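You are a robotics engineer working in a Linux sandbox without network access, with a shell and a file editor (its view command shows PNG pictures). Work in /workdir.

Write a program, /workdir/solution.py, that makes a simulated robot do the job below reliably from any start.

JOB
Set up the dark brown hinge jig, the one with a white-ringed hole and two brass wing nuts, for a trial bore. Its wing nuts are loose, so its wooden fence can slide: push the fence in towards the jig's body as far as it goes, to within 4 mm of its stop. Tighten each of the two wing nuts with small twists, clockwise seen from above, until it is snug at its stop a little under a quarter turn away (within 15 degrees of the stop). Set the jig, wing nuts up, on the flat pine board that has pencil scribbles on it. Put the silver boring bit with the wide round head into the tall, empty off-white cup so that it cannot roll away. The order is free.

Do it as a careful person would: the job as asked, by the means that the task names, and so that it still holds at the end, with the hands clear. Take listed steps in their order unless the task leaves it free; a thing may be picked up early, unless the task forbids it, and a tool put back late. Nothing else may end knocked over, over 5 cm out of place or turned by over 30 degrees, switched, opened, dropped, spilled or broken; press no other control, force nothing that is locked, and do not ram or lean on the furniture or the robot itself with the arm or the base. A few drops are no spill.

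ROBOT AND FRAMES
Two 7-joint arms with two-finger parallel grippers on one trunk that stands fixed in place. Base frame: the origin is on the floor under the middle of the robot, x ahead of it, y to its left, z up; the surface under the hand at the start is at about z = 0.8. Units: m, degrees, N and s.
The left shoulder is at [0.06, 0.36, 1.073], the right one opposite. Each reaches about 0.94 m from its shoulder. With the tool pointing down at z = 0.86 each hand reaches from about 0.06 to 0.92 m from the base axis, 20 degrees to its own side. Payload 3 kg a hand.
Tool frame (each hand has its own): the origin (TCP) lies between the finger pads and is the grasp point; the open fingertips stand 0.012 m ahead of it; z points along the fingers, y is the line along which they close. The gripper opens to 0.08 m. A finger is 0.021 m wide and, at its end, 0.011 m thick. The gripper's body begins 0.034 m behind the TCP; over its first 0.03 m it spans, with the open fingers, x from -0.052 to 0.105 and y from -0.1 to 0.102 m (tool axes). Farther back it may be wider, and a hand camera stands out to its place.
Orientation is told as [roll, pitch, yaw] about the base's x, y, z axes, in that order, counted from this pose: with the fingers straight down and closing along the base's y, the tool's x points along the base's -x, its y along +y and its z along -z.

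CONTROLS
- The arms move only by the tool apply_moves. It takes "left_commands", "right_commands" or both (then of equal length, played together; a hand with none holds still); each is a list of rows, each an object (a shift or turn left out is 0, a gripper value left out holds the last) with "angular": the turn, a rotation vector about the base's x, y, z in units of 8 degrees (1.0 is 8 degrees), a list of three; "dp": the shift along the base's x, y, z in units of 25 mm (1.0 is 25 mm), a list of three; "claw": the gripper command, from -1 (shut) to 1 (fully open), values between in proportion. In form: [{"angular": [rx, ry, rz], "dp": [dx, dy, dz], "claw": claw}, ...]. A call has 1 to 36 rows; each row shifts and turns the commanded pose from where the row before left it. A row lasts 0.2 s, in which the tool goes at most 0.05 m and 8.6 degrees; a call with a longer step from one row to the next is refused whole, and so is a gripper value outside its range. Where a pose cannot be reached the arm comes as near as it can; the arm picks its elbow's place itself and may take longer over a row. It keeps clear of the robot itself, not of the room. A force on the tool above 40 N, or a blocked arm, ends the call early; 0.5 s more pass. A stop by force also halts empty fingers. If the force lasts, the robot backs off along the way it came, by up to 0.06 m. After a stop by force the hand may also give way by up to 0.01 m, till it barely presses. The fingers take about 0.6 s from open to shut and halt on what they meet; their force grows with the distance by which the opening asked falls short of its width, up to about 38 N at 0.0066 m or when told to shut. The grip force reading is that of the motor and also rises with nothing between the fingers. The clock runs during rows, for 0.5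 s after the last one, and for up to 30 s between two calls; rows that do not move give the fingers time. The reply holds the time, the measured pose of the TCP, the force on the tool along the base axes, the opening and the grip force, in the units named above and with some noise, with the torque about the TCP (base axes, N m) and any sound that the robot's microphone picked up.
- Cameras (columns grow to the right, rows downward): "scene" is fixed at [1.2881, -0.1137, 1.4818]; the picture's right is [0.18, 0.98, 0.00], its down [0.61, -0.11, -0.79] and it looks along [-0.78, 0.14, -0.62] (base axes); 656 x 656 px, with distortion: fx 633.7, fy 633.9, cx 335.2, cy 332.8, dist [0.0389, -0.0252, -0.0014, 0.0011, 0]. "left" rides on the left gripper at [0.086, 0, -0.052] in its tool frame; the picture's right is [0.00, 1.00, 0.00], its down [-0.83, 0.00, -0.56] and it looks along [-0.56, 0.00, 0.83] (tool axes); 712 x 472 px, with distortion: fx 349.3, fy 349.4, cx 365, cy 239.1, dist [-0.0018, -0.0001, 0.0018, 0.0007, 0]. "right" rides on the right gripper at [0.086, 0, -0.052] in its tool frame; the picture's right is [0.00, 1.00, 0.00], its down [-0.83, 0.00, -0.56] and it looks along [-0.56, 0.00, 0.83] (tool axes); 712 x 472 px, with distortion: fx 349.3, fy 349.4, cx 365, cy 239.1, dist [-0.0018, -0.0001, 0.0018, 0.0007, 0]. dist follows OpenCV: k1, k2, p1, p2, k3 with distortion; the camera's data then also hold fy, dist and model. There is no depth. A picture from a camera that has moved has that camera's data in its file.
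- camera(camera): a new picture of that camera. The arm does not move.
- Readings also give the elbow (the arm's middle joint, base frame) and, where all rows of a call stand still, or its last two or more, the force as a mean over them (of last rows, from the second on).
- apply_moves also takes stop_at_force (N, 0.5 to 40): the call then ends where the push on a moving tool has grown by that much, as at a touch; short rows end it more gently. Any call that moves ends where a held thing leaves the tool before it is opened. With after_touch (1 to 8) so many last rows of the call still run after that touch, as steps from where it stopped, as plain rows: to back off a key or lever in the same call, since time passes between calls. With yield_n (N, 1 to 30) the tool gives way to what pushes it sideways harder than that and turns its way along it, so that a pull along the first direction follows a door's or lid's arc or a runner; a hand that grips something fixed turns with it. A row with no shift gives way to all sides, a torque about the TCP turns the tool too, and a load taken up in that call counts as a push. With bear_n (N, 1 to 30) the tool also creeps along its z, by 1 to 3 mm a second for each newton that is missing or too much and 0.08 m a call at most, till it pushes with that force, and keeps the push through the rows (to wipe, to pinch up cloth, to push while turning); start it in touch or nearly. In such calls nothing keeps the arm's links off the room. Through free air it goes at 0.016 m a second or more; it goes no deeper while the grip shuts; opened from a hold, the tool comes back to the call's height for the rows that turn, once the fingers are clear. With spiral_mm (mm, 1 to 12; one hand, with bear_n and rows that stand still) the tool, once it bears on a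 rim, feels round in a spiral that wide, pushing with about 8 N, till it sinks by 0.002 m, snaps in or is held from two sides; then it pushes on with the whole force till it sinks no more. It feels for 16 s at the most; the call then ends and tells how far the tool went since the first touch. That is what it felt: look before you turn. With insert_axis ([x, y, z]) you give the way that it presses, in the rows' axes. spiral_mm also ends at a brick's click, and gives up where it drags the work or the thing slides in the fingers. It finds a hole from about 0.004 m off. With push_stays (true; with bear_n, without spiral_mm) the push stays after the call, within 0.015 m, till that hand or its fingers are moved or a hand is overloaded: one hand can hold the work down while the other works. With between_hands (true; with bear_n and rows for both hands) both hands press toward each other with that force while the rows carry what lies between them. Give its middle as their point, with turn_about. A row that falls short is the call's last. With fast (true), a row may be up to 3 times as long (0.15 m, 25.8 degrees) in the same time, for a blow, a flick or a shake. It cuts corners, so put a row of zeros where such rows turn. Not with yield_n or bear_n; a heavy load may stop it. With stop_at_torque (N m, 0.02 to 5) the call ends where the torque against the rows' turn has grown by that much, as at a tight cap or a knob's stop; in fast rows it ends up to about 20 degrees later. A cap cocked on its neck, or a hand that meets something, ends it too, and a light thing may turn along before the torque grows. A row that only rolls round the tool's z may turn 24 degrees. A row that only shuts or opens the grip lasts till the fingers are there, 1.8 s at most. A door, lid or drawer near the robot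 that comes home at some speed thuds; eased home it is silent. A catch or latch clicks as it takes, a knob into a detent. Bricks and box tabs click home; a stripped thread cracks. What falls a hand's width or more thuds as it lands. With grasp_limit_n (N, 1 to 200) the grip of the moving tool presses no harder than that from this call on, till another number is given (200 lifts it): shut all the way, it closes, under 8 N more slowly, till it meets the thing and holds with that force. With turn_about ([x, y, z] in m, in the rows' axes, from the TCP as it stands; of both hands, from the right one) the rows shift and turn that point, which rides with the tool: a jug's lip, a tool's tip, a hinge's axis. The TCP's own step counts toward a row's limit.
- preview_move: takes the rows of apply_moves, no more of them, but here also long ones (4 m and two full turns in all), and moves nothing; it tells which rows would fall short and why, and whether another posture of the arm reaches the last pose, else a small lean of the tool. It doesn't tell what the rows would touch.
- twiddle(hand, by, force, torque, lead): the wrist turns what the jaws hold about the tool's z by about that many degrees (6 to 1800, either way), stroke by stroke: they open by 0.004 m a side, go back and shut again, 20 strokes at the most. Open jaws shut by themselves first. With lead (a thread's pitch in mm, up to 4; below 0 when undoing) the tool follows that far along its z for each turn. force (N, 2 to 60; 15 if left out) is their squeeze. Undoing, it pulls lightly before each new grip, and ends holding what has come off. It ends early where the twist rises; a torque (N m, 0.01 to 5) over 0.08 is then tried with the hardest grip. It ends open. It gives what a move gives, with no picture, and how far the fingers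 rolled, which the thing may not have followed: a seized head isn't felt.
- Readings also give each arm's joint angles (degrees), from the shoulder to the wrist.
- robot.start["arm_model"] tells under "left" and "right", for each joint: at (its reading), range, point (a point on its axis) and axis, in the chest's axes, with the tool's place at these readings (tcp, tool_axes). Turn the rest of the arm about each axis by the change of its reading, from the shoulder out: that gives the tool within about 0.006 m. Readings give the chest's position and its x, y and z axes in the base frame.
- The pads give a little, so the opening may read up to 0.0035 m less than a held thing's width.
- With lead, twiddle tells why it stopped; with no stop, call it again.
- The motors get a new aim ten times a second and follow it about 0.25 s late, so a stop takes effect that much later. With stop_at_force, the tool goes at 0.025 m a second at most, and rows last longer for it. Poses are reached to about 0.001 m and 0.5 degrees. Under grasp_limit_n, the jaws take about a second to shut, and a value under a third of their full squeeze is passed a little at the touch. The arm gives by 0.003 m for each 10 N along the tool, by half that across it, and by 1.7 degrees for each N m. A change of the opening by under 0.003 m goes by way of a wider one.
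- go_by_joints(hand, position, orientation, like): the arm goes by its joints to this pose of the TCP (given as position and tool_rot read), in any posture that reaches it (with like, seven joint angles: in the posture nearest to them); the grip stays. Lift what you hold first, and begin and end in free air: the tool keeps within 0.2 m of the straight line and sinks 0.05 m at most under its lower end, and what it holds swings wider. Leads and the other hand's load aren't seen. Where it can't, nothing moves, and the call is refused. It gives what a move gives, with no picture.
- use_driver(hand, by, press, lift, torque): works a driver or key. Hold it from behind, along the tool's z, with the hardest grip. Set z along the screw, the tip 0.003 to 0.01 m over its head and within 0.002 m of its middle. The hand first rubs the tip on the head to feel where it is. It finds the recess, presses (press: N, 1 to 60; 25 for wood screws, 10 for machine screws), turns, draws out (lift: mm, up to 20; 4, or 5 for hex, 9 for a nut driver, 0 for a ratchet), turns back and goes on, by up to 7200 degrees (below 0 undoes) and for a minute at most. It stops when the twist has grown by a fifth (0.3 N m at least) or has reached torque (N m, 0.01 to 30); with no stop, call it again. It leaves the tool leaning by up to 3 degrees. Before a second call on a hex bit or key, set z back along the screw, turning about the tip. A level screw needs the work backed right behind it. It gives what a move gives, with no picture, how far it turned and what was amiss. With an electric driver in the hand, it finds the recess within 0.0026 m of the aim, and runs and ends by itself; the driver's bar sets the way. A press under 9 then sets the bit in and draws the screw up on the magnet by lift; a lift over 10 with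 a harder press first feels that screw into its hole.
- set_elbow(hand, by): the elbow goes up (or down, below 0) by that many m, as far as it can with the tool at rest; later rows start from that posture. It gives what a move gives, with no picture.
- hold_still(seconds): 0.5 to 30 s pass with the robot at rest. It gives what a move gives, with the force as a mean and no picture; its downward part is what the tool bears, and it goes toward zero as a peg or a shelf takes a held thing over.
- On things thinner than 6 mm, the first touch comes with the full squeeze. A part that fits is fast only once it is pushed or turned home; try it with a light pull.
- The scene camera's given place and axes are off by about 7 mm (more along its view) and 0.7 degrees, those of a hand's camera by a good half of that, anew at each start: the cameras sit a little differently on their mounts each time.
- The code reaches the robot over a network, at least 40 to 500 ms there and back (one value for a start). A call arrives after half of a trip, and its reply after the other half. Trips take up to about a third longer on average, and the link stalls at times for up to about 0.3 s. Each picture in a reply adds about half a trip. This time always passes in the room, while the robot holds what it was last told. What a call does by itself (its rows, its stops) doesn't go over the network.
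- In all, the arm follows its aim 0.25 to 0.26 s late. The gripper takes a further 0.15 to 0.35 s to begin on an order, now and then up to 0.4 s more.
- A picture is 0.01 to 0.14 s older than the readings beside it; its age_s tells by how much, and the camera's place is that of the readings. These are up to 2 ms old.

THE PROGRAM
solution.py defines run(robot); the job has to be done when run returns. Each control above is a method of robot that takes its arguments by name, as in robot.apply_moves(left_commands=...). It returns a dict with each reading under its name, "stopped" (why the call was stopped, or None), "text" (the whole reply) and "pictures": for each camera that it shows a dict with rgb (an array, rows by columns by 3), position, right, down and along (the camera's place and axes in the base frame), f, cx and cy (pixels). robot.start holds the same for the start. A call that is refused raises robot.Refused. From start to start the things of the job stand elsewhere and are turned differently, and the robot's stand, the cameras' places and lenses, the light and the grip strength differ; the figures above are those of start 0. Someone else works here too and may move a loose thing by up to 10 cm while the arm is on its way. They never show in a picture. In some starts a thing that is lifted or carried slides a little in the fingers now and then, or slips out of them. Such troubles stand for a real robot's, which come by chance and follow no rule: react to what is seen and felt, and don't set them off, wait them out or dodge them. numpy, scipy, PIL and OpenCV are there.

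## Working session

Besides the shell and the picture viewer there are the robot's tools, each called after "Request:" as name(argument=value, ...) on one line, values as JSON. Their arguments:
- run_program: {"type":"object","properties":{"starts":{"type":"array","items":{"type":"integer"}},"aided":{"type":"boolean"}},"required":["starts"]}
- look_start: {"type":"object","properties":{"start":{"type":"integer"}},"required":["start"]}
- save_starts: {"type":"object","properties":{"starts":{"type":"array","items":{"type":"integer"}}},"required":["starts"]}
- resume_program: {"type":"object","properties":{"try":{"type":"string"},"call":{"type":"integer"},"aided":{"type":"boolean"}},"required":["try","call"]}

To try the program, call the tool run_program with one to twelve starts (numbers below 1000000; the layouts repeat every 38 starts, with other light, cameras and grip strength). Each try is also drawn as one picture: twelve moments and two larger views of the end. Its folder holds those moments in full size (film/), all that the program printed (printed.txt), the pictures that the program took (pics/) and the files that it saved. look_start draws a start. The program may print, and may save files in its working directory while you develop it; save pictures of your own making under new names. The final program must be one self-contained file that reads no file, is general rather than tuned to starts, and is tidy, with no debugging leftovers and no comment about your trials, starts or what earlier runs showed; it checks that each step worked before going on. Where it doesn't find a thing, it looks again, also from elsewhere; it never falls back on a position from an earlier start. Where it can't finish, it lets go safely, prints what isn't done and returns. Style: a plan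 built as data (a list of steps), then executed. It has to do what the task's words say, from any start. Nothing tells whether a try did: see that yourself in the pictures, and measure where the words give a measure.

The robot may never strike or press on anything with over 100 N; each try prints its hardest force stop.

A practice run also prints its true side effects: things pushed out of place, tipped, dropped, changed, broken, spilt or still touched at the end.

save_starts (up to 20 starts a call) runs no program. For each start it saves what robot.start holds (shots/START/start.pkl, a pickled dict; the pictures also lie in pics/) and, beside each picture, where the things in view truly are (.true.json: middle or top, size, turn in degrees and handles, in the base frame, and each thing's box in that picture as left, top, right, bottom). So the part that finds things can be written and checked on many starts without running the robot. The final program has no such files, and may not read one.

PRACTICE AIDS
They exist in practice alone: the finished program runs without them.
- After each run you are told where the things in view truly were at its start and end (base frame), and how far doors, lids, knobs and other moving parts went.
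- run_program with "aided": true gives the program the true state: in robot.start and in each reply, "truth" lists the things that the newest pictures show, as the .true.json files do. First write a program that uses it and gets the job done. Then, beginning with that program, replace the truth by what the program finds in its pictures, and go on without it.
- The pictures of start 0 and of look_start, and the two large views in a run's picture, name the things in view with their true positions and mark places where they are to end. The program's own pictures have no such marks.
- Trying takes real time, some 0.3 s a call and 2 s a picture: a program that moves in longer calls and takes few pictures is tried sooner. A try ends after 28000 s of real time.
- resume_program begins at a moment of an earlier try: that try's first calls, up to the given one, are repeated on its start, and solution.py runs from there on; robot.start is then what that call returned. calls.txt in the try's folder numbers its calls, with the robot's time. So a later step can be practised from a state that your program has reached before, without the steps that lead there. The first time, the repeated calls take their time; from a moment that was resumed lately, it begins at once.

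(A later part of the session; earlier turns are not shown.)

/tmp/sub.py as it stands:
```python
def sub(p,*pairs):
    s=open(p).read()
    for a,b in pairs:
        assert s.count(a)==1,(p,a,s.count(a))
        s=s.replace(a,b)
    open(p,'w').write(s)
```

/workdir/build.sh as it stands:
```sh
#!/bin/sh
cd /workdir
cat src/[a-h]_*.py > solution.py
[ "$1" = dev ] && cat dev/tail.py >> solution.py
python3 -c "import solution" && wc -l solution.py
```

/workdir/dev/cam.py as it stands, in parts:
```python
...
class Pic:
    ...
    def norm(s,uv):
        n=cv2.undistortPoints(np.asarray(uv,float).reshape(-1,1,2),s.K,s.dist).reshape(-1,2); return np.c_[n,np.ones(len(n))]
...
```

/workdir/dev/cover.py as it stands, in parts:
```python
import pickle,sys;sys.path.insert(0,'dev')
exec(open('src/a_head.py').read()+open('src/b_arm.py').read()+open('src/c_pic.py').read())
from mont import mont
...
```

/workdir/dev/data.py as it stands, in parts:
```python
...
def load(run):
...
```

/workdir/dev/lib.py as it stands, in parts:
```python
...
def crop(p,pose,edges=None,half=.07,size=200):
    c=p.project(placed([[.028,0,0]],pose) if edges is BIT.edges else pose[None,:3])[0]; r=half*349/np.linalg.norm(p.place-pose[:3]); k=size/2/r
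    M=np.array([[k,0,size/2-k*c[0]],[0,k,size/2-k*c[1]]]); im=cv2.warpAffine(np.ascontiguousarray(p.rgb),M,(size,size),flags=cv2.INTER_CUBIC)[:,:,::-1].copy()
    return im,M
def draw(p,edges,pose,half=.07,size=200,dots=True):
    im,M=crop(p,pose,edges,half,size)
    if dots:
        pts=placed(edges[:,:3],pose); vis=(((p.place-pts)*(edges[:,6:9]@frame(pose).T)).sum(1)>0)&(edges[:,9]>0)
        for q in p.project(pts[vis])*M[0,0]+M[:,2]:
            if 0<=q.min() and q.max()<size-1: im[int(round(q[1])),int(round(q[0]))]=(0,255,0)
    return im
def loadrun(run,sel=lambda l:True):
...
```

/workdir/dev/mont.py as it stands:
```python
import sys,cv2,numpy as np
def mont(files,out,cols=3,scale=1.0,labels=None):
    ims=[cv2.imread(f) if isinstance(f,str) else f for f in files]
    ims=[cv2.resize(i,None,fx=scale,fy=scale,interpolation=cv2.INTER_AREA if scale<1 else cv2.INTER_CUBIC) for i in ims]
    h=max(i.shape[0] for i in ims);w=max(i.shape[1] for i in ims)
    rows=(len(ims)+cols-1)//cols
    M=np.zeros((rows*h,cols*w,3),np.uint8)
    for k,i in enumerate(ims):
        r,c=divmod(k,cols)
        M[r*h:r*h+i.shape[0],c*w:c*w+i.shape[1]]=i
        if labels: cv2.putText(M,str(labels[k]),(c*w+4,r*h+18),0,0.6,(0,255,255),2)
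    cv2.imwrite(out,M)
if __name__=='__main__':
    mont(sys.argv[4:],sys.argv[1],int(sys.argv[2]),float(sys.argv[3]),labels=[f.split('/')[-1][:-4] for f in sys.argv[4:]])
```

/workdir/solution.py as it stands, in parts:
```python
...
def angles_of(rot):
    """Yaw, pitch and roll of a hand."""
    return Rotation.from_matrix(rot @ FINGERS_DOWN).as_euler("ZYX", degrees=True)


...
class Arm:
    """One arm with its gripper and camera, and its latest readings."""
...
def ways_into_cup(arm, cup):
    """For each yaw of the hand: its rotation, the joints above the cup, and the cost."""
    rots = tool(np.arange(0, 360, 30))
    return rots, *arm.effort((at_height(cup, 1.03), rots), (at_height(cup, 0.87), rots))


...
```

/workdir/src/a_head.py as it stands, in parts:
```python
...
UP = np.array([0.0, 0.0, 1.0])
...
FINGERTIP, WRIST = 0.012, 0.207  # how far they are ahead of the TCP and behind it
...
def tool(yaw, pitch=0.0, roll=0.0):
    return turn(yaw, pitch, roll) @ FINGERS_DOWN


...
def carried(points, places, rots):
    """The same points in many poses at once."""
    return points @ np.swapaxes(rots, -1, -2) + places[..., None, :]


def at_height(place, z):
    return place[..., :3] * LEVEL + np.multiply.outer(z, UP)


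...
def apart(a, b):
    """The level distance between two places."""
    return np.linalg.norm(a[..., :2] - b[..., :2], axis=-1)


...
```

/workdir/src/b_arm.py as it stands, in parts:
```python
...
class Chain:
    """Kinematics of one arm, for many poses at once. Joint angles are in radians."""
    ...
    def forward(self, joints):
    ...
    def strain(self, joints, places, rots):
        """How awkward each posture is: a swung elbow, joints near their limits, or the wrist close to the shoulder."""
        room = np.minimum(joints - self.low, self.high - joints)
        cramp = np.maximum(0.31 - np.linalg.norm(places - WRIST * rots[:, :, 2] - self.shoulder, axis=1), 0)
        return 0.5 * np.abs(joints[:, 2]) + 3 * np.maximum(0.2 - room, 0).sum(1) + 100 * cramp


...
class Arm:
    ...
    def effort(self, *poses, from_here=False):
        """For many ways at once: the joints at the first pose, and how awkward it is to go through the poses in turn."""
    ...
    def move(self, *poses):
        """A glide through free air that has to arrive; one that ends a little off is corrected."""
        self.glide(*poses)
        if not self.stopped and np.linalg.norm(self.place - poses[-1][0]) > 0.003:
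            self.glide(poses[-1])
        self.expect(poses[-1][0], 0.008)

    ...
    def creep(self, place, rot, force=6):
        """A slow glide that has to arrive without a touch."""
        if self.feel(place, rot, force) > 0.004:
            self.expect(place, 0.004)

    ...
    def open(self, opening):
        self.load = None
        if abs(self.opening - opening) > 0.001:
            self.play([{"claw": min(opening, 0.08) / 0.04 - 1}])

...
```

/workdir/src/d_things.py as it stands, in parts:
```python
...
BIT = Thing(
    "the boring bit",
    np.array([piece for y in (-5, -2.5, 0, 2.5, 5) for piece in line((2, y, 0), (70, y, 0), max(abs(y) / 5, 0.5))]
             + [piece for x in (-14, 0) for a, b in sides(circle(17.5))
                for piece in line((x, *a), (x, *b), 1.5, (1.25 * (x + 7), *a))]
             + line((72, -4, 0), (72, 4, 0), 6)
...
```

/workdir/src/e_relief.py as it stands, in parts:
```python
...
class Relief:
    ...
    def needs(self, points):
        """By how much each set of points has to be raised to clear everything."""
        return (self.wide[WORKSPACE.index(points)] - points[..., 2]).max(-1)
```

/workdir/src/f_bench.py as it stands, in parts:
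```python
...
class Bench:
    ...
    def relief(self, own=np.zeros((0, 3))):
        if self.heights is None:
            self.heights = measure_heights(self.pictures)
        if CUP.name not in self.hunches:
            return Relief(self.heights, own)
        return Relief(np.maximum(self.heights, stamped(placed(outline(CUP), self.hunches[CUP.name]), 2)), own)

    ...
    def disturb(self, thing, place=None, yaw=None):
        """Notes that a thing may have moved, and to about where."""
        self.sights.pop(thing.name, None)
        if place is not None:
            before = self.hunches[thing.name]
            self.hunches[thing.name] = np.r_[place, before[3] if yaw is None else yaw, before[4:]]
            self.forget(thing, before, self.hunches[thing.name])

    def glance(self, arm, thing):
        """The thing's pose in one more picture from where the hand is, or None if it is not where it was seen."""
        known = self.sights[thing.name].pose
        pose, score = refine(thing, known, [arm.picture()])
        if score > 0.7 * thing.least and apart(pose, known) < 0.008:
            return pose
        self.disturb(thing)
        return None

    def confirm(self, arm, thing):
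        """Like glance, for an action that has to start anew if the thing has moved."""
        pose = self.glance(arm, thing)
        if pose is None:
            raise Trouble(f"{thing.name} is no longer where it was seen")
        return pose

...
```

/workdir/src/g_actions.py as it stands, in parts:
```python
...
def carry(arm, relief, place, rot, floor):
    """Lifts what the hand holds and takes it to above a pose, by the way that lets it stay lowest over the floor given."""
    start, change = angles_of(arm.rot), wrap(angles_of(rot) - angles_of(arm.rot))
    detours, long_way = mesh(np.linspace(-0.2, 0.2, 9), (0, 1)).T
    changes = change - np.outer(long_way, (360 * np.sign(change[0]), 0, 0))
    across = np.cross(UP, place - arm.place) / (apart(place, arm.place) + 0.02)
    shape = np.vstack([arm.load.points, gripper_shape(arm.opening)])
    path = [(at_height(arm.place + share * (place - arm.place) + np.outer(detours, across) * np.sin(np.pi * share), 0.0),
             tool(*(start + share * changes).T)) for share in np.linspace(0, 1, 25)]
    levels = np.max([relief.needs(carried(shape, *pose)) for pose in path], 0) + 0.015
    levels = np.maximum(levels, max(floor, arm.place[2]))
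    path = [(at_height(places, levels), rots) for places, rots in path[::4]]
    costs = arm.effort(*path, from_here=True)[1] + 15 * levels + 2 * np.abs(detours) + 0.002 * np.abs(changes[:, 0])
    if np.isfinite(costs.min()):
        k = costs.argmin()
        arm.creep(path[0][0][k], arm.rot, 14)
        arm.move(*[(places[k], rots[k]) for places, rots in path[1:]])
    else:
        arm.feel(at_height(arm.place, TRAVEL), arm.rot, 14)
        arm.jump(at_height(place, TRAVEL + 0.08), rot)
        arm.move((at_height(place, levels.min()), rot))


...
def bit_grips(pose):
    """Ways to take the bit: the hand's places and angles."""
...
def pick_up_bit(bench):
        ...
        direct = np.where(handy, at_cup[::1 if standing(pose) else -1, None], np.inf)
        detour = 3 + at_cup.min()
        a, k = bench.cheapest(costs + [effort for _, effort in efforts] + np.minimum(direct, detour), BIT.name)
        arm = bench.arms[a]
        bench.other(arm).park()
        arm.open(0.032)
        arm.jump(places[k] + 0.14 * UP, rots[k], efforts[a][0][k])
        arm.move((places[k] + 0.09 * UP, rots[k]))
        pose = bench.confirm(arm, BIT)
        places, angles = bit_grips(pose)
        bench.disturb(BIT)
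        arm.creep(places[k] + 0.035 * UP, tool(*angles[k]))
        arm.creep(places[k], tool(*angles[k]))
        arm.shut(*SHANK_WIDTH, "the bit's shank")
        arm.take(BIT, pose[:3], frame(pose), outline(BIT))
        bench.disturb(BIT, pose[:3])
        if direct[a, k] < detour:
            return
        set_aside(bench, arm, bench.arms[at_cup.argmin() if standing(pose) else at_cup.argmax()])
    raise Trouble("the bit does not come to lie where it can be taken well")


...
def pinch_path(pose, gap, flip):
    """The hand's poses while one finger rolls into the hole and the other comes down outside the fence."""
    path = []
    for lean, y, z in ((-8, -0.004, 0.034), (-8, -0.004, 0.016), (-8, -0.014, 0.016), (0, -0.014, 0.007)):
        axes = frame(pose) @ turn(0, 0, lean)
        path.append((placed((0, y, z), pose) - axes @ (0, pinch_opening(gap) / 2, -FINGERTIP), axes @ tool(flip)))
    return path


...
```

```bash
cd /workdir && for s in 44 50; do echo "== $s"; grep -B9 -A6 TROUBLE runs/019_start$s/full.txt | cut -c1-170; done
```

```text
== 44
94  see the boring bit 0.30 [0.503, -0.333, 0.816, 256.103, 9.0, 0.0] err [-0.3  1.  -0. ] 0.1
94  choose the boring bit [0, 3] of (2, 24) 1.19 first inf
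112    #57 go_by r 0  [0.3601, -0.5799, 1.1503] [0.1, 0.1, -0.4] F [0.4, -0.3, -1.8] o 0.0799 
114    #58 apply l 1  [0.3604, 0.5803, 1.1502] [-0.1, 0.1, 0.0] F [-0.1, 0.6, -0.1] o 0.0324 
118    #59 go_by l 0  [0.4996, -0.3482, 0.956] [0.1, -15.0, -103.9] F [0.8, 0.0, -0.3] o 0.0324 
119   truth hinge cup bit [0.497, -0.361, 0.818] -104.0 -> [0.481, -0.324, 0.817] -99.0 22
119    #60 apply l 3  [0.5013, -0.3466, 0.9061] [0.1, -15.1, -103.9] F [-0.3, 0.2, -0.4] o 0.0324 
120   truth hinge cup bit [0.481, -0.324, 0.817] -99.0 -> [0.472, -0.275, 0.817] -97.0 22
120  glance the boring bit 0.04 moved 17.0 err [ 13.9 -76.1   7. ] -13.8
120 TROUBLE the boring bit is no longer where it was seen
122    #63 apply l 1  [0.5011, -0.3466, 0.9056] [0.0, -15.1, -103.9] F [0.1, 0.1, -0.8] o 0.0383 
124    #64 apply l 7  [0.5031, -0.334, 0.955] [0.0, -15.1, -103.9] F [0.1, -0.5, 0.1] o 0.0383 
125    #65 apply l 1  [0.5031, -0.3338, 0.9688] [0.0, -15.0, -103.8] F [0.3, 0.0, -1.1] o 0.0383 
125 ACTION pick_up_bit
129    #66 go_by l 0  [0.3591, 0.5803, 1.1499] [0.0, 0.0, -0.1] F [-0.5, -0.1, 0.3] o 0.0383 
132    #67 go_by r 0  [0.548, -0.3178, 1.0099] [0.0, 26.0, 30.1] F [0.5, 0.2, -0.4] o 0.0799 
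--
368  choose the hinge jig [1, 0, 0] of (2, 2, 1) 0.18 first inf
388    #163 apply r 1  [0.6521, -0.1504, 1.0098] [18.1, 9.9, 179.9] F [-0.7, -0.2, 0.4] o 0.0799 
390    #164 go_by r 0  [0.6419, -0.1716, 0.981] [-7.9, 0.1, -173.6] F [0.1, -0.1, 0.6] o 0.0799 
392    #165 apply r 3  [0.641, -0.1729, 0.9325] [-8.1, -0.2, -174.0] F [0.2, 1.4, 1.1] o 0.0799 
393  glance the hinge jig 0.62 moved 0.5 err [-0.6  0.4 -0. ] 0.1
398    #168 apply r 17 {'stop_at_force': 6} [0.6407, -0.1712, 0.8493] [-8.1, -0.2, -174.0] F [0.2, -0.2, -0.2] o 0.0799 
399    #169 apply r 4 {'stop_at_force': 6} [0.6419, -0.1722, 0.8344] [-8.0, 0.2, -174.0] F [0.9, 0.1, -0.2] o 0.0799 
400    #170 apply r 3  [0.6396, -0.1614, 0.8329] [-7.9, 0.2, -174.0] F [-0.2, -2.2, 0.4] o 0.0797 
402    #171 apply r 4 {'stop_at_force': 8} [0.6398, -0.1605, 0.8316] [-6.3, 0.1, -174.0] F [-0.1, -0.5, 0.3] o 0.0797 stopped in row 2 (right hand): the force on the tool
402 TROUBLE the right hand did not arrive (stopped in row 2 (right hand): the force on the tool changed by as much as was asked; the commanded pose now lies on the row's 
403    #172 apply r 1  [0.64, -0.1606, 0.8316] [-6.3, 0.1, -174.0] F [0.2, -1.3, -0.1] o 0.0797 
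405    #173 apply r 7  [0.6408, -0.1671, 0.8807] [-6.3, 0.1, -174.0] F [0.4, 0.0, 0.3] o 0.0797 
406    #174 apply r 5  [0.6399, -0.1669, 0.9707] [-6.0, -0.1, -174.0] F [-0.8, -0.7, -0.3] o 0.0797 
408    #175 go_by r 0  [0.6443, -0.2156, 1.02] [-0.1, 9.8, -180.0] F [-0.2, 0.0, 0.2] o 0.0797 
411    #178 go_by r 0  [0.6151, -0.1607, 1.0102] [18.1, 9.8, -150.1] F [0.2, -0.9, -0.7] o 0.0797 
414    #181 go_by r 0  [0.5687, -0.2439, 1.0032] [-18.0, 25.9, 149.8] F [-1.0, 0.5, 0.2] o 0.0797 
== 50
316    #140 apply l 4 {'stop_at_force': 8} [0.7927, 0.0391, 0.8192] [0.1, 0.0, 20.2] F [-0.3, 0.0, -0.6] o 0.0802 
318   truth hinge boring jig [0.772, 0.089, 0.812] 20.0 -> [0.777, 0.078, 0.812] 20.0 0
318    #141 apply l 1  [0.7926, 0.0395, 0.8191] [0.0, 0.0, 20.2] F [0.5, -0.7, 0.2] o 0.0539 
318 ACTION set_jig_on_board
318  choose the scribbled board [39] of (54,) 0.27 first 2.15
325   truth hinge boring jig [0.777, 0.078, 0.812] 20.0 -> [0.777, 0.078, 0.938] 20.0 0
325    #142 apply l 26 {'stop_at_force': 14} [0.7929, 0.0392, 0.9456] [-0.1, 0.0, 20.1] F [-0.9, -0.6, -4.2] o 0.0539 
329   truth hinge boring jig [0.777, 0.078, 0.938] 20.0 -> [0.646, 0.007, 0.812] -20.0 0
329    #143 apply l 30  [0.5743, -0.0712, 0.9464] [-0.1, -0.2, -34.6] F [-0.7, -0.3, 0.2] o 0.0003 stopped in row 16 (left hand): the held thing left the tool; the comma
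329 TROUBLE the hinge jig slipped out of the left hand
330    #144 apply l 1  [0.5757, -0.0708, 0.9463] [0.0, -0.2, -34.5] F [0.1, 0.1, 0.7] o 0.0061 
332    #145 apply l 7  [0.5756, -0.0719, 0.9959] [0.0, -0.2, -34.5] F [-0.7, -1.4, -0.6] o 0.0061 
335    #146 go_by l 0  [0.3601, 0.5801, 1.1505] [0.0, 0.0, 0.0] F [0.2, -0.2, 0.4] o 0.0061 
338    #147 go_by r 0  [0.5771, -0.014, 1.0124] [0.1, 26.1, 90.1] F [0.0, -0.9, -0.7] o 0.0452 
342    #150 go_by r 0  [0.6288, -0.1022, 1.0101] [18.2, 9.9, 60.0] F [0.1, 0.5, 0.6] o 0.0452 
346    #153 go_by r 0  [0.5734, -0.0068, 1.0104] [-17.9, 9.8, 0.1] F [0.7, -1.2, 1.0] o 0.0452 
```

```bash
cd /workdir && grep -A40 TROUBLE runs/019_start69/full.txt | grep -v truth | cut -c1-130 | sed -n '4,42p'; grep "see the hinge" runs/019_start44/full.txt | cut -c1-170; for s in 39 69 100 44 50 73; do grep -h "glance the boring" runs/019_start$s/full.txt; done
```

```text
174    #80 apply r 12  [0.5208, -0.3187, 1.0261] [0.0, -0.1, 0.0] F [0.5, 0.7, -1.5] o 0.0094 
181    #81 apply r 36 {'stop_at_force': 4} [0.5205, -0.3185, 0.8742] [0.0, -0.2, 0.0] F [0.0, -0.4, -0.1] o 0.0094 stopped in row 
183    #82 apply r 1  [0.5205, -0.3184, 0.8742] [0.0, -0.2, 0.0] F [-0.4, -0.7, 0.0] o 0.0153 
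185    #83 apply r 7  [0.5203, -0.319, 0.9231] [0.0, -0.2, 0.0] F [0.3, 0.4, -0.3] o 0.0153 
186    #84 apply r 3  [0.5198, -0.3184, 0.9705] [0.0, -0.2, 0.0] F [0.4, 0.0, -0.2] o 0.0153 
186 ACTION pick_up_bit
189    #85 go_by r 0  [0.5792, -0.3302, 1.0067] [0.1, 26.1, 0.0] F [0.5, -0.5, -0.4] o 0.0153 
193    #88 go_by r 0  [0.5767, -0.2969, 1.0044] [-18.1, 9.9, -59.9] F [0.2, -0.3, -0.4] o 0.0153 
199    #91 go_by r 0  [0.576, -0.3641, 1.0037] [17.9, 10.0, 60.0] F [-0.5, -1.0, 0.1] o 0.0153 
201  see the boring bit 0.39 [0.52, -0.319, 0.814, 2.118, -90.0, 0.0] err [ 2.6 21.9  4. ] -83.9
201  choose the boring bit [1, 2] of (2, 12) 0.11 first inf
218    #94 apply r 1  [0.576, -0.3639, 1.0037] [17.9, 10.1, 60.0] F [0.0, -0.7, -0.5] o 0.0322 
220    #95 go_by r 0  [0.5189, -0.3188, 1.0158] [0.0, 0.1, 60.1] F [-0.1, -0.7, 0.0] o 0.0322 
221    #96 apply r 3  [0.5203, -0.3189, 0.9659] [0.1, 0.1, 60.1] F [0.5, 0.1, 0.8] o 0.0322 
223  glance the boring bit 0.21 moved 0.9 err [ 1.9 21.4  4. ] -42.0
227    #99 apply r 12 {'stop_at_force': 6} [0.5197, -0.3185, 0.91] [-0.2, 0.0, 59.7] F [0.8, 0.5, 0.3] o 0.0322 
229    #100 apply r 7 {'stop_at_force': 6} [0.5187, -0.3193, 0.8761] [-0.2, 0.0, 60.2] F [-0.6, 0.1, -0.1] o 0.0322 
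231    #101 apply r 1  [0.5187, -0.3194, 0.8761] [-0.2, 0.0, 60.2] F [0.8, -0.8, 0.2] o 0.009 
231 ACTION hand_over_bit
231 ACTION lower_bit_into_cup
231  choose the tall cup [4] of (12,) 0.08 first 0.14
233    #102 apply r 8  [0.5184, -0.3191, 1.0294] [-0.1, 0.0, 60.2] F [-1.5, -0.8, -2.3] o 0.009 
236    #103 go_by r 0  [0.2608, 0.2322, 1.03] [0.1, 0.0, 120.0] F [0.2, -0.9, -1.3] o 0.009 
238  glance the tall cup 0.52 moved 0.7 err [ 1.3 -0.8 -0. ] 0.0
239    #106 apply r 2  [0.263, 0.231, 0.9947] [0.1, 0.1, 119.9] F [0.3, -0.8, -0.4] o 0.009 
245    #107 apply r 27 {'stop_at_force': 3} [0.2628, 0.2311, 0.8801] [-0.2, -0.3, 119.9] F [-0.7, -0.1, -1.1] o 0.009 stopped in r
247    #108 apply r 1  [0.2629, 0.231, 0.88] [-0.2, -0.3, 119.9] F [-0.6, -0.2, 0.1] o 0.015 
249    #109 apply r 7  [0.2627, 0.231, 0.9299] [-0.2, -0.3, 119.9] F [0.0, 0.4, 0.0] o 0.015 
250    #110 apply r 3  [0.2633, 0.2314, 0.9701] [-0.2, -0.3, 119.9] F [0.2, -0.4, -0.8] o 0.015 
254    #111 go_by r 0  [0.3599, -0.58, 1.1504] [0.1, 0.1, -0.1] F [0.5, 0.2, 0.5] o 0.015 
258    #112 go_by l 0  [0.3088, 0.2042, 1.0868] [0.1, 26.1, -29.7] F [0.5, -1.1, -0.4] o 0.045 
262    #115 go_by l 0  [0.323, 0.2344, 1.0847] [-18.0, 10.0, -90.0] F [0.1, 0.0, 0.1] o 0.045 
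286  see the hinge jig 0.71 [0.673, -0.254, 0.8, 197.682, 0.0, 0.0] gap 0.0200 wings [81.0, 80.0] true [0.02, 80.0, 80.0] err [ 0.1  0.4 -0. ] -0.3
368  see the hinge jig 0.72 [0.646, -0.214, 0.8, 186.177, 0.0, 0.0] gap 0.0200 wings [80.0, 79.0] true [0.02, 80.0, 80.0] err [-0.1  0.4 -0. ] 0.2
416  see the hinge jig 0.73 [0.645, -0.212, 0.8, 186.073, 0.0, 0.0] gap 0.0200 wings [80.0, 79.0] true [0.02, 80.0, 80.0] err [-0.7  0.6 -0. ] 0.1
486  see the hinge jig 0.74 [0.444, 0.045, 0.819, 276.807, 0.0, 0.0] gap 0.0000 wings [80.0, 79.0] true [-0.0, 80.0, 80.0] err [ 0.6 -0.8  0. ] -0.2
546  see the hinge jig 0.75 [0.438, 0.041, 0.819, 269.028, 0.0, 0.0] gap 0.0000 wings [7.0, 79.0] true [0.0, 6.2, 80.0] err [ 0.1 -0.8  0. ] 0.0
611  see the hinge jig 0.76 [0.444, 0.038, 0.819, 263.843, 0.0, 0.0] gap 0.0000 wings [6.0, 3.0] true [0.0, 6.2, 3.7] err [ 0.3 -0.1  0. ] -0.2
274  glance the boring bit 0.19 moved 1.4 err [ 1.2 -0.3 -0. ] 1.1
132  glance the boring bit 0.16 moved 1.3 err [ 1.  -1.3 -0. ] 2.3
223  glance the boring bit 0.21 moved 0.9 err [ 1.9 21.4  4. ] -42.0
129  glance the boring bit 0.13 moved 2.1 err [ 0.3  1.3 -0. ] -3.9
175  glance the boring bit 0.13 moved 2.1 err [-1.3 -0.   3.9] -3.0
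227  glance the boring bit 0.16 moved 1.6 err [ 0.9  0.4 -0. ] -3.6
120  glance the boring bit 0.04 moved 17.0 err [ 13.9 -76.1   7. ] -13.8
190  glance the boring bit 0.24 moved 1.7 err [-1.4 -0.4  7. ] -0.9
115  glance the boring bit 0.24 moved 1.6 err [ 0.6 -0.8 -0. ] -0.7
114  glance the boring bit 0.18 moved 0.4 err [-1.   1.1 -0. ] 0.3
```

```bash
cd /workdir && cat > dev/t12.py <<'EOF'
from lib import *
ims=[]
for run in sys.argv[1:]:
    for p in loadrun(run,lambda l:l.get('tag','')=='glance the boring bit'):
        ims.append(draw(p,BIT.edges,p.found,.08,240,False)); ims[-1][cv2.warpAffine(p.clear,crop(p,p.found,BIT.edges,.08,240)[1],(240,240))<.5]//=2
ims+=[ims[0]*0]*(-len(ims)%5)
cv2.imwrite('/tmp/t12.png',np.vstack([np.hstack(ims[i:i+5]) for i in range(0,len(ims),5)]))
EOF
python3 dev/t12.py runs/019_start100 runs/019_start39 runs/019_start69 runs/019_start50 runs/019_start73
```

```text
(no output)
```

View /tmp/t12.png

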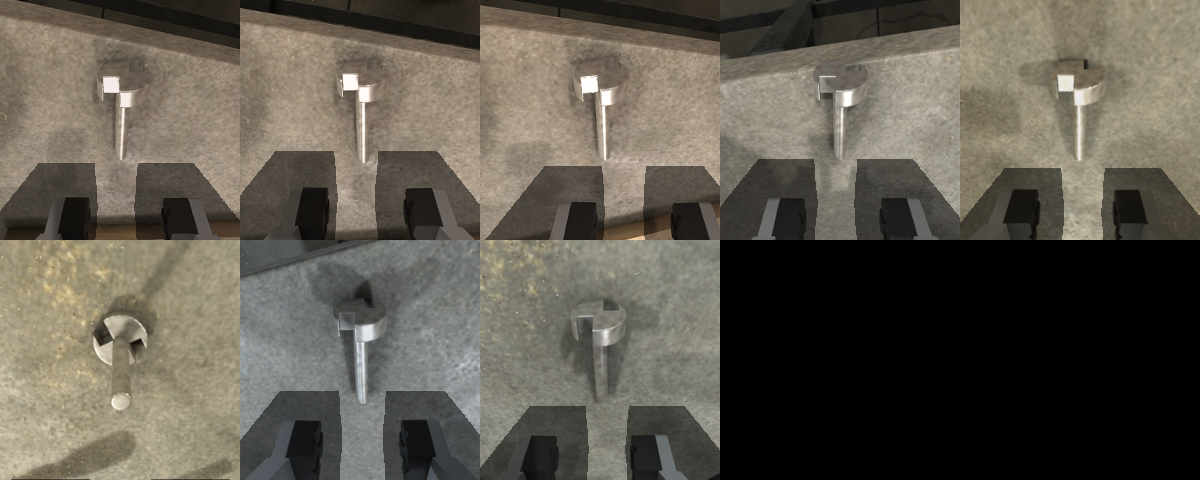

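```bash
cd /workdir && cat src/[a-h]_*.py > solution.py && cat >> solution.py <<'EOF'

def run(robot):
    import pickle
    robot.start.setdefault('arm_model',None)
    arm=Arm(robot,'right'); j0=arm.joints.copy(); p0,r0=arm.place.copy(),arm.rot.copy(); print(np.degrees(j0).round(0),p0)
    cup=np.array([.262,.232,1.03])
    rots,joints,costs=ways_into_cup(arm,cup)
    print(costs.round(2))
    for k,like in((3,True),(3,False),(2,True),(4,True),(0,True),(6,True),(9,True)):
        kw=dict(like=np.degrees(joints[k]).tolist()) if like else {}
        try:
            r=robot.go_by_joints(hand='right',position=cup.tolist(),orientation=[0,0,30*k],**kw); print(k,like,'ok',r['right_joint angles'],np.degrees(joints[k]).round(0))
            try: robot.go_by_joints(hand='right',position=p0.tolist(),orientation=angles_of(r0)[::-1].tolist(),like=np.degrees(j0).tolist())
            except robot.Refused as e:
                print(' back refused'); robot.go_by_joints(hand='right',position=[.45,-.1,1.1],orientation=[0,0,0]); robot.go_by_joints(hand='right',position=p0.tolist(),orientation=angles_of(r0)[::-1].tolist(),like=np.degrees(j0).tolist())
        except robot.Refused as e: print(k,like,'refused',e,np.degrees(joints[k]).round(0))
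EOF
grep -n "^7[5-9] " runs/019_start69/calls.txt
```

```text
75:75 163.0 s apply_moves
76:76 164.7 s apply_moves
77:77 168.6 s go_by_joints
78:78 170.5 s apply_moves
79:79 173.8 s apply_moves
```

Request:
resume_program(try="019_start69", call=77)

```text
start 69: the program ran to its end; ended at 182 s after 9 calls; force stops 0; side effects: cup bit is still touched; picture: runs/020_start69/film.png
truly, at the start (base frame, m): jig fence middle [0.846, 0.155, 0.813], slid to 0.02 (shut 0.0, open 0.02); jig right wing cam middle [0.8, 0.094, 0.833], turned to 80.0 degrees (shut 0.0, open 80.0); jig left wing cam middle [0.9, 0.102, 0.833], turned to 80.0 degrees (shut 0.0, open 80.0); hinge boring jig middle [0.852, 0.079, 0.812], turned -176.0 degrees; pencil-marked pine board middle [0.325, -0.013, 0.809], turned 26.0 degrees; hinge cup bit middle [0.388, -0.229, 0.818], turned -73.0 degrees; mixing cup middle [0.261, 0.232, 0.845], turned 69.0 degrees; left long clamp screw handle middle [0.651, -0.218, 0.852], turned to 0.0 degrees (shut -3888.0, open 216.0); left long clamp clutch tab middle [0.689, -0.183, 0.853], turned to -0.0 degrees (shut 0.0, open 9.0); left long clamp sliding jaw middle [0.703, -0.166, 0.853], slid to 0.8765 (shut 0.068, open 1.0); left long clamp swivel pad middle [0.758, -0.224, 0.852], slid to 0.0 (shut -0.027, open 0.002); steel nail middle [0.565, 0.21, 0.846], slid to 0.0 (shut -0.012, open 0.02); copper nail middle [0.565, 0.34, 0.846], slid to 0.0 (shut -0.012, open 0.02); sander switch middle [0.705, 0.309, 0.857], slid to 0.0 (shut 0.0, open 0.016); pine block with nails middle [0.565, 0.27, 0.819], turned -90.0 degrees; corner block middle [0.834, -0.234, 0.838], turned -90.0 degrees
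truly, at the end (base frame, m): jig fence middle [0.846, 0.155, 0.813], slid to 0.02 (shut 0.0, open 0.02); jig right wing cam middle [0.8, 0.094, 0.833], turned to 80.0 degrees (shut 0.0, open 80.0); jig left wing cam middle [0.9, 0.102, 0.833], turned to 80.0 degrees (shut 0.0, open 80.0); hinge boring jig middle [0.852, 0.079, 0.812], turned -176.0 degrees; pencil-marked pine board middle [0.325, -0.013, 0.809], turned 26.0 degrees; hinge cup bit middle [0.401, -0.209, 1.005], turned -88.0 degrees; mixing cup middle [0.261, 0.232, 0.845], turned 69.0 degrees; left long clamp screw handle middle [0.651, -0.218, 0.852], turned to 0.0 degrees (shut -3888.0, open 216.0); left long clamp clutch tab middle [0.689, -0.183, 0.853], turned to -0.0 degrees (shut 0.0, open 9.0); left long clamp sliding jaw middle [0.703, -0.166, 0.853], slid to 0.8765 (shut 0.068, open 1.0); left long clamp swivel pad middle [0.758, -0.224, 0.852], slid to 0.0 (shut -0.027, open 0.002); pine scrap middle [0.56, 0.5, 0.809], turned -120.0 degrees; copper nail middle [0.565, 0.34, 0.846], slid to 0.0 (shut -0.012, open 0.02)
truly, parts that move: jig fence slides from 0 (shut) to 20 (open) mm: 20 at the start, 20 to 20 on the way, 20 at the end; jig right wing cam turns from 0 (shut) to 80 (open) degrees: 80 at the start, 80 to 80 on the way, 80 at the end; jig left wing cam turns from 0 (shut) to 80 (open) degrees: 80 at the start, 80 to 80 on the way, 80 at the end; left long clamp screw handle turns from -3888 (shut) to 216 (open) degrees: 0 at the start, 0 to 0 on the way, 0 at the end; left long clamp clutch tab turns from 0 (shut) to 9 (open) degrees: -0 at the start, -0 to -0 on the way, -0 at the end; left long clamp sliding jaw slides from 68 (shut) to 1000 (open) mm: 876.5 at the start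, 876.5 to 876.5 on the way, 876.5 at the end; left long clamp swivel pad slides from -27 (shut) to 2 (open) mm: 0 at the start, 0 to 0 on the way, 0 at the end; steel nail slides from -12 (shut) to 20 (open) mm: 0 at the start, 0 to 0 on the way, 0 at the end
[ 13. -30.  -9. 160.  47.  57. -24.] [ 0.4008 -0.2376  1.0274]
[0.17 0.15 0.13 0.12 0.13 0.14 0.16 0.17 0.19 0.59 1.38 0.18]
3 True refused it found no way there; nothing moved [ 71.  15.  -0. 104.  -0.  60. -19.]
3 False refused it found no way there; nothing moved [ 71.  15.  -0. 104.  -0.  60. -19.]
2 True refused it found no way there; nothing moved [ 71.  15.  -0. 104.  -0.  60.  11.]
4 True ok [68.7, 15.3, 2.5, 104.6, -0.6, 60.1, -48.5] [ 71.  15.  -0. 104.  -0.  60. -49.]
0 True refused it found no way there; nothing moved [ 71.  15.  -0. 104.  -0.  60.  71.]
6 True ok [68.9, 15.5, 2.5, 104.1, -0.5, 60.4, -108.6] [  71.   15.   -0.  104.   -0.   60. -109.]
9 True refused it found no way there; nothing moved [  71.   15.   -0.  104.   -0.   60. -199.]
```

```bash
cd /workdir && cat > dev/t13.py <<'EOF'
from lib import *
s=pickle.load(open('shots/31/start.pkl','rb'))
C=Chain(s['arm_model']['right'],np.array(s['chest position']),s['chest axes'])
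j0=np.radians([13,-30,-9,160,47,57,-24])
for j7,ok in((71,0),(11,0),(-19,0),(-49,1),(-109,1),(-199,0)):
    j1=np.radians([71,15,0,104,0,60,j7]); t=np.linspace(0,1,21)[:,None]
    tcp,rot,pts,ax=C.forward(j0+(j1-j0)*t); line=tcp[0]+(tcp[-1]-tcp[0])*t
    cam=tcp+rot@[.105,0,-.05]
    print(j7,ok,'sink %.3f dev %.3f minx %.3f cam minx %.3f'%(min(tcp[0,2],tcp[-1,2])-tcp[:,2].min(),np.linalg.norm(tcp-line,axis=1).max(),tcp[:,0].min(),cam[:,0].min()),cam[-1].round(2),(tcp+rot@[0,.1,-.05])[-1].round(2))
EOF
python3 dev/t13.py
```

```text
71 0 sink 0.000 dev 0.087 minx 0.265 cam minx 0.160 [0.16 0.23 1.09] [0.26 0.33 1.09]
11 0 sink 0.000 dev 0.087 minx 0.265 cam minx 0.212 [0.21 0.14 1.09] [0.18 0.28 1.09]
-19 0 sink 0.000 dev 0.087 minx 0.265 cam minx 0.265 [0.26 0.13 1.09] [0.16 0.23 1.09]
-49 1 sink 0.000 dev 0.087 minx 0.265 cam minx 0.294 [0.32 0.14 1.09] [0.18 0.18 1.09]
-109 1 sink 0.000 dev 0.087 minx 0.265 cam minx 0.294 [0.37 0.23 1.09] [0.26 0.13 1.09]
-199 0 sink 0.000 dev 0.087 minx 0.265 cam minx 0.265 [0.26 0.34 1.09] [0.36 0.23 1.09]
```

```bash
cd /workdir && python3 - <<'EOF'
import sys; sys.path.insert(0,'/tmp')
from sub import sub
sub('src/b_arm.py',
('''        """How awkward each posture is: a swung elbow, joints near their limits, or the wrist close to the shoulder."""
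        room = np.minimum(joints - self.low, self.high - joints)
        cramp = np.maximum(0.31 - np.linalg.norm(places - WRIST * rots[:, :, 2] - self.shoulder, axis=1), 0)
''','''        """How awkward each posture is: a swung elbow, joints near their limits, or the hand close to a shoulder."""
        room = np.minimum(joints - self.low, self.high - joints)
        cramp = np.maximum(0.31 - np.linalg.norm(places - WRIST * rots[:, :, 2] - self.shoulder, axis=1), 0)
        ends = carried(np.array([(0.105, 0, -0.05), (0, 0.1, -0.05), (0, -0.1, -0.05)]), places, rots)
        cramp += np.maximum(0.215 - apart(np.abs(ends), np.abs(self.shoulder)).min(1), 0)
'''))
sub('src/f_bench.py',
("        if score > 0.7 * thing.least and apart(pose, known) < 0.008:","        if score > thing.least - 0.1 and apart(pose, known) < 0.008:"))
sub('src/g_actions.py',
('''        pose = bench.confirm(arm, BIT)
        places, angles = bit_grips(pose)
        bench.disturb(BIT)
        arm.creep(places[k] + 0.035 * UP, tool(*angles[k]))
        arm.creep(places[k], tool(*angles[k]))
''','''        bench.confirm(arm, BIT)
        bench.disturb(BIT)
        arm.creep(places[k] + 0.035 * UP, rots[k])
        arm.creep(places[k], rots[k])
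'''),
('''    levels = np.max([relief.needs(carried(shape, *pose)) for pose in path], 0) + 0.015
    levels = np.maximum(levels, max(floor, arm.place[2]))
    path = [(at_height(places, levels), rots) for places, rots in path[::4]]
    costs = arm.effort(*path, from_here=True)[1] + 15 * levels + 2 * np.abs(detours) + 0.002 * np.abs(changes[:, 0])
''','''    needs = np.maximum([relief.needs(carried(shape, *pose)) + 0.015 for pose in path], floor)
    levels = np.array([needs[max(k - 3, 0):k + 4].max(0) for k in range(0, 25, 3)])
    levels[0] = np.maximum(levels[0], arm.place[2])
    path = [(at_height(places, level), rots) for (places, rots), level in zip(path[::3], levels)]
    costs = arm.effort(*path, from_here=True)[1] + 20 * levels.mean(0) + 2 * np.abs(detours)
    costs += 0.002 * np.abs(changes[:, 0])
'''),
("        arm.move((at_height(place, levels.min()), rot))","        arm.move((at_height(place, needs[-1].max()), rot))"),
("(-8, -0.014, 0.016), (0, -0.014, 0.007))","(-8, -0.016, 0.016), (0, -0.016, 0.007))"))
EOF
./build.sh dev
```

```text
1474 solution.py
```

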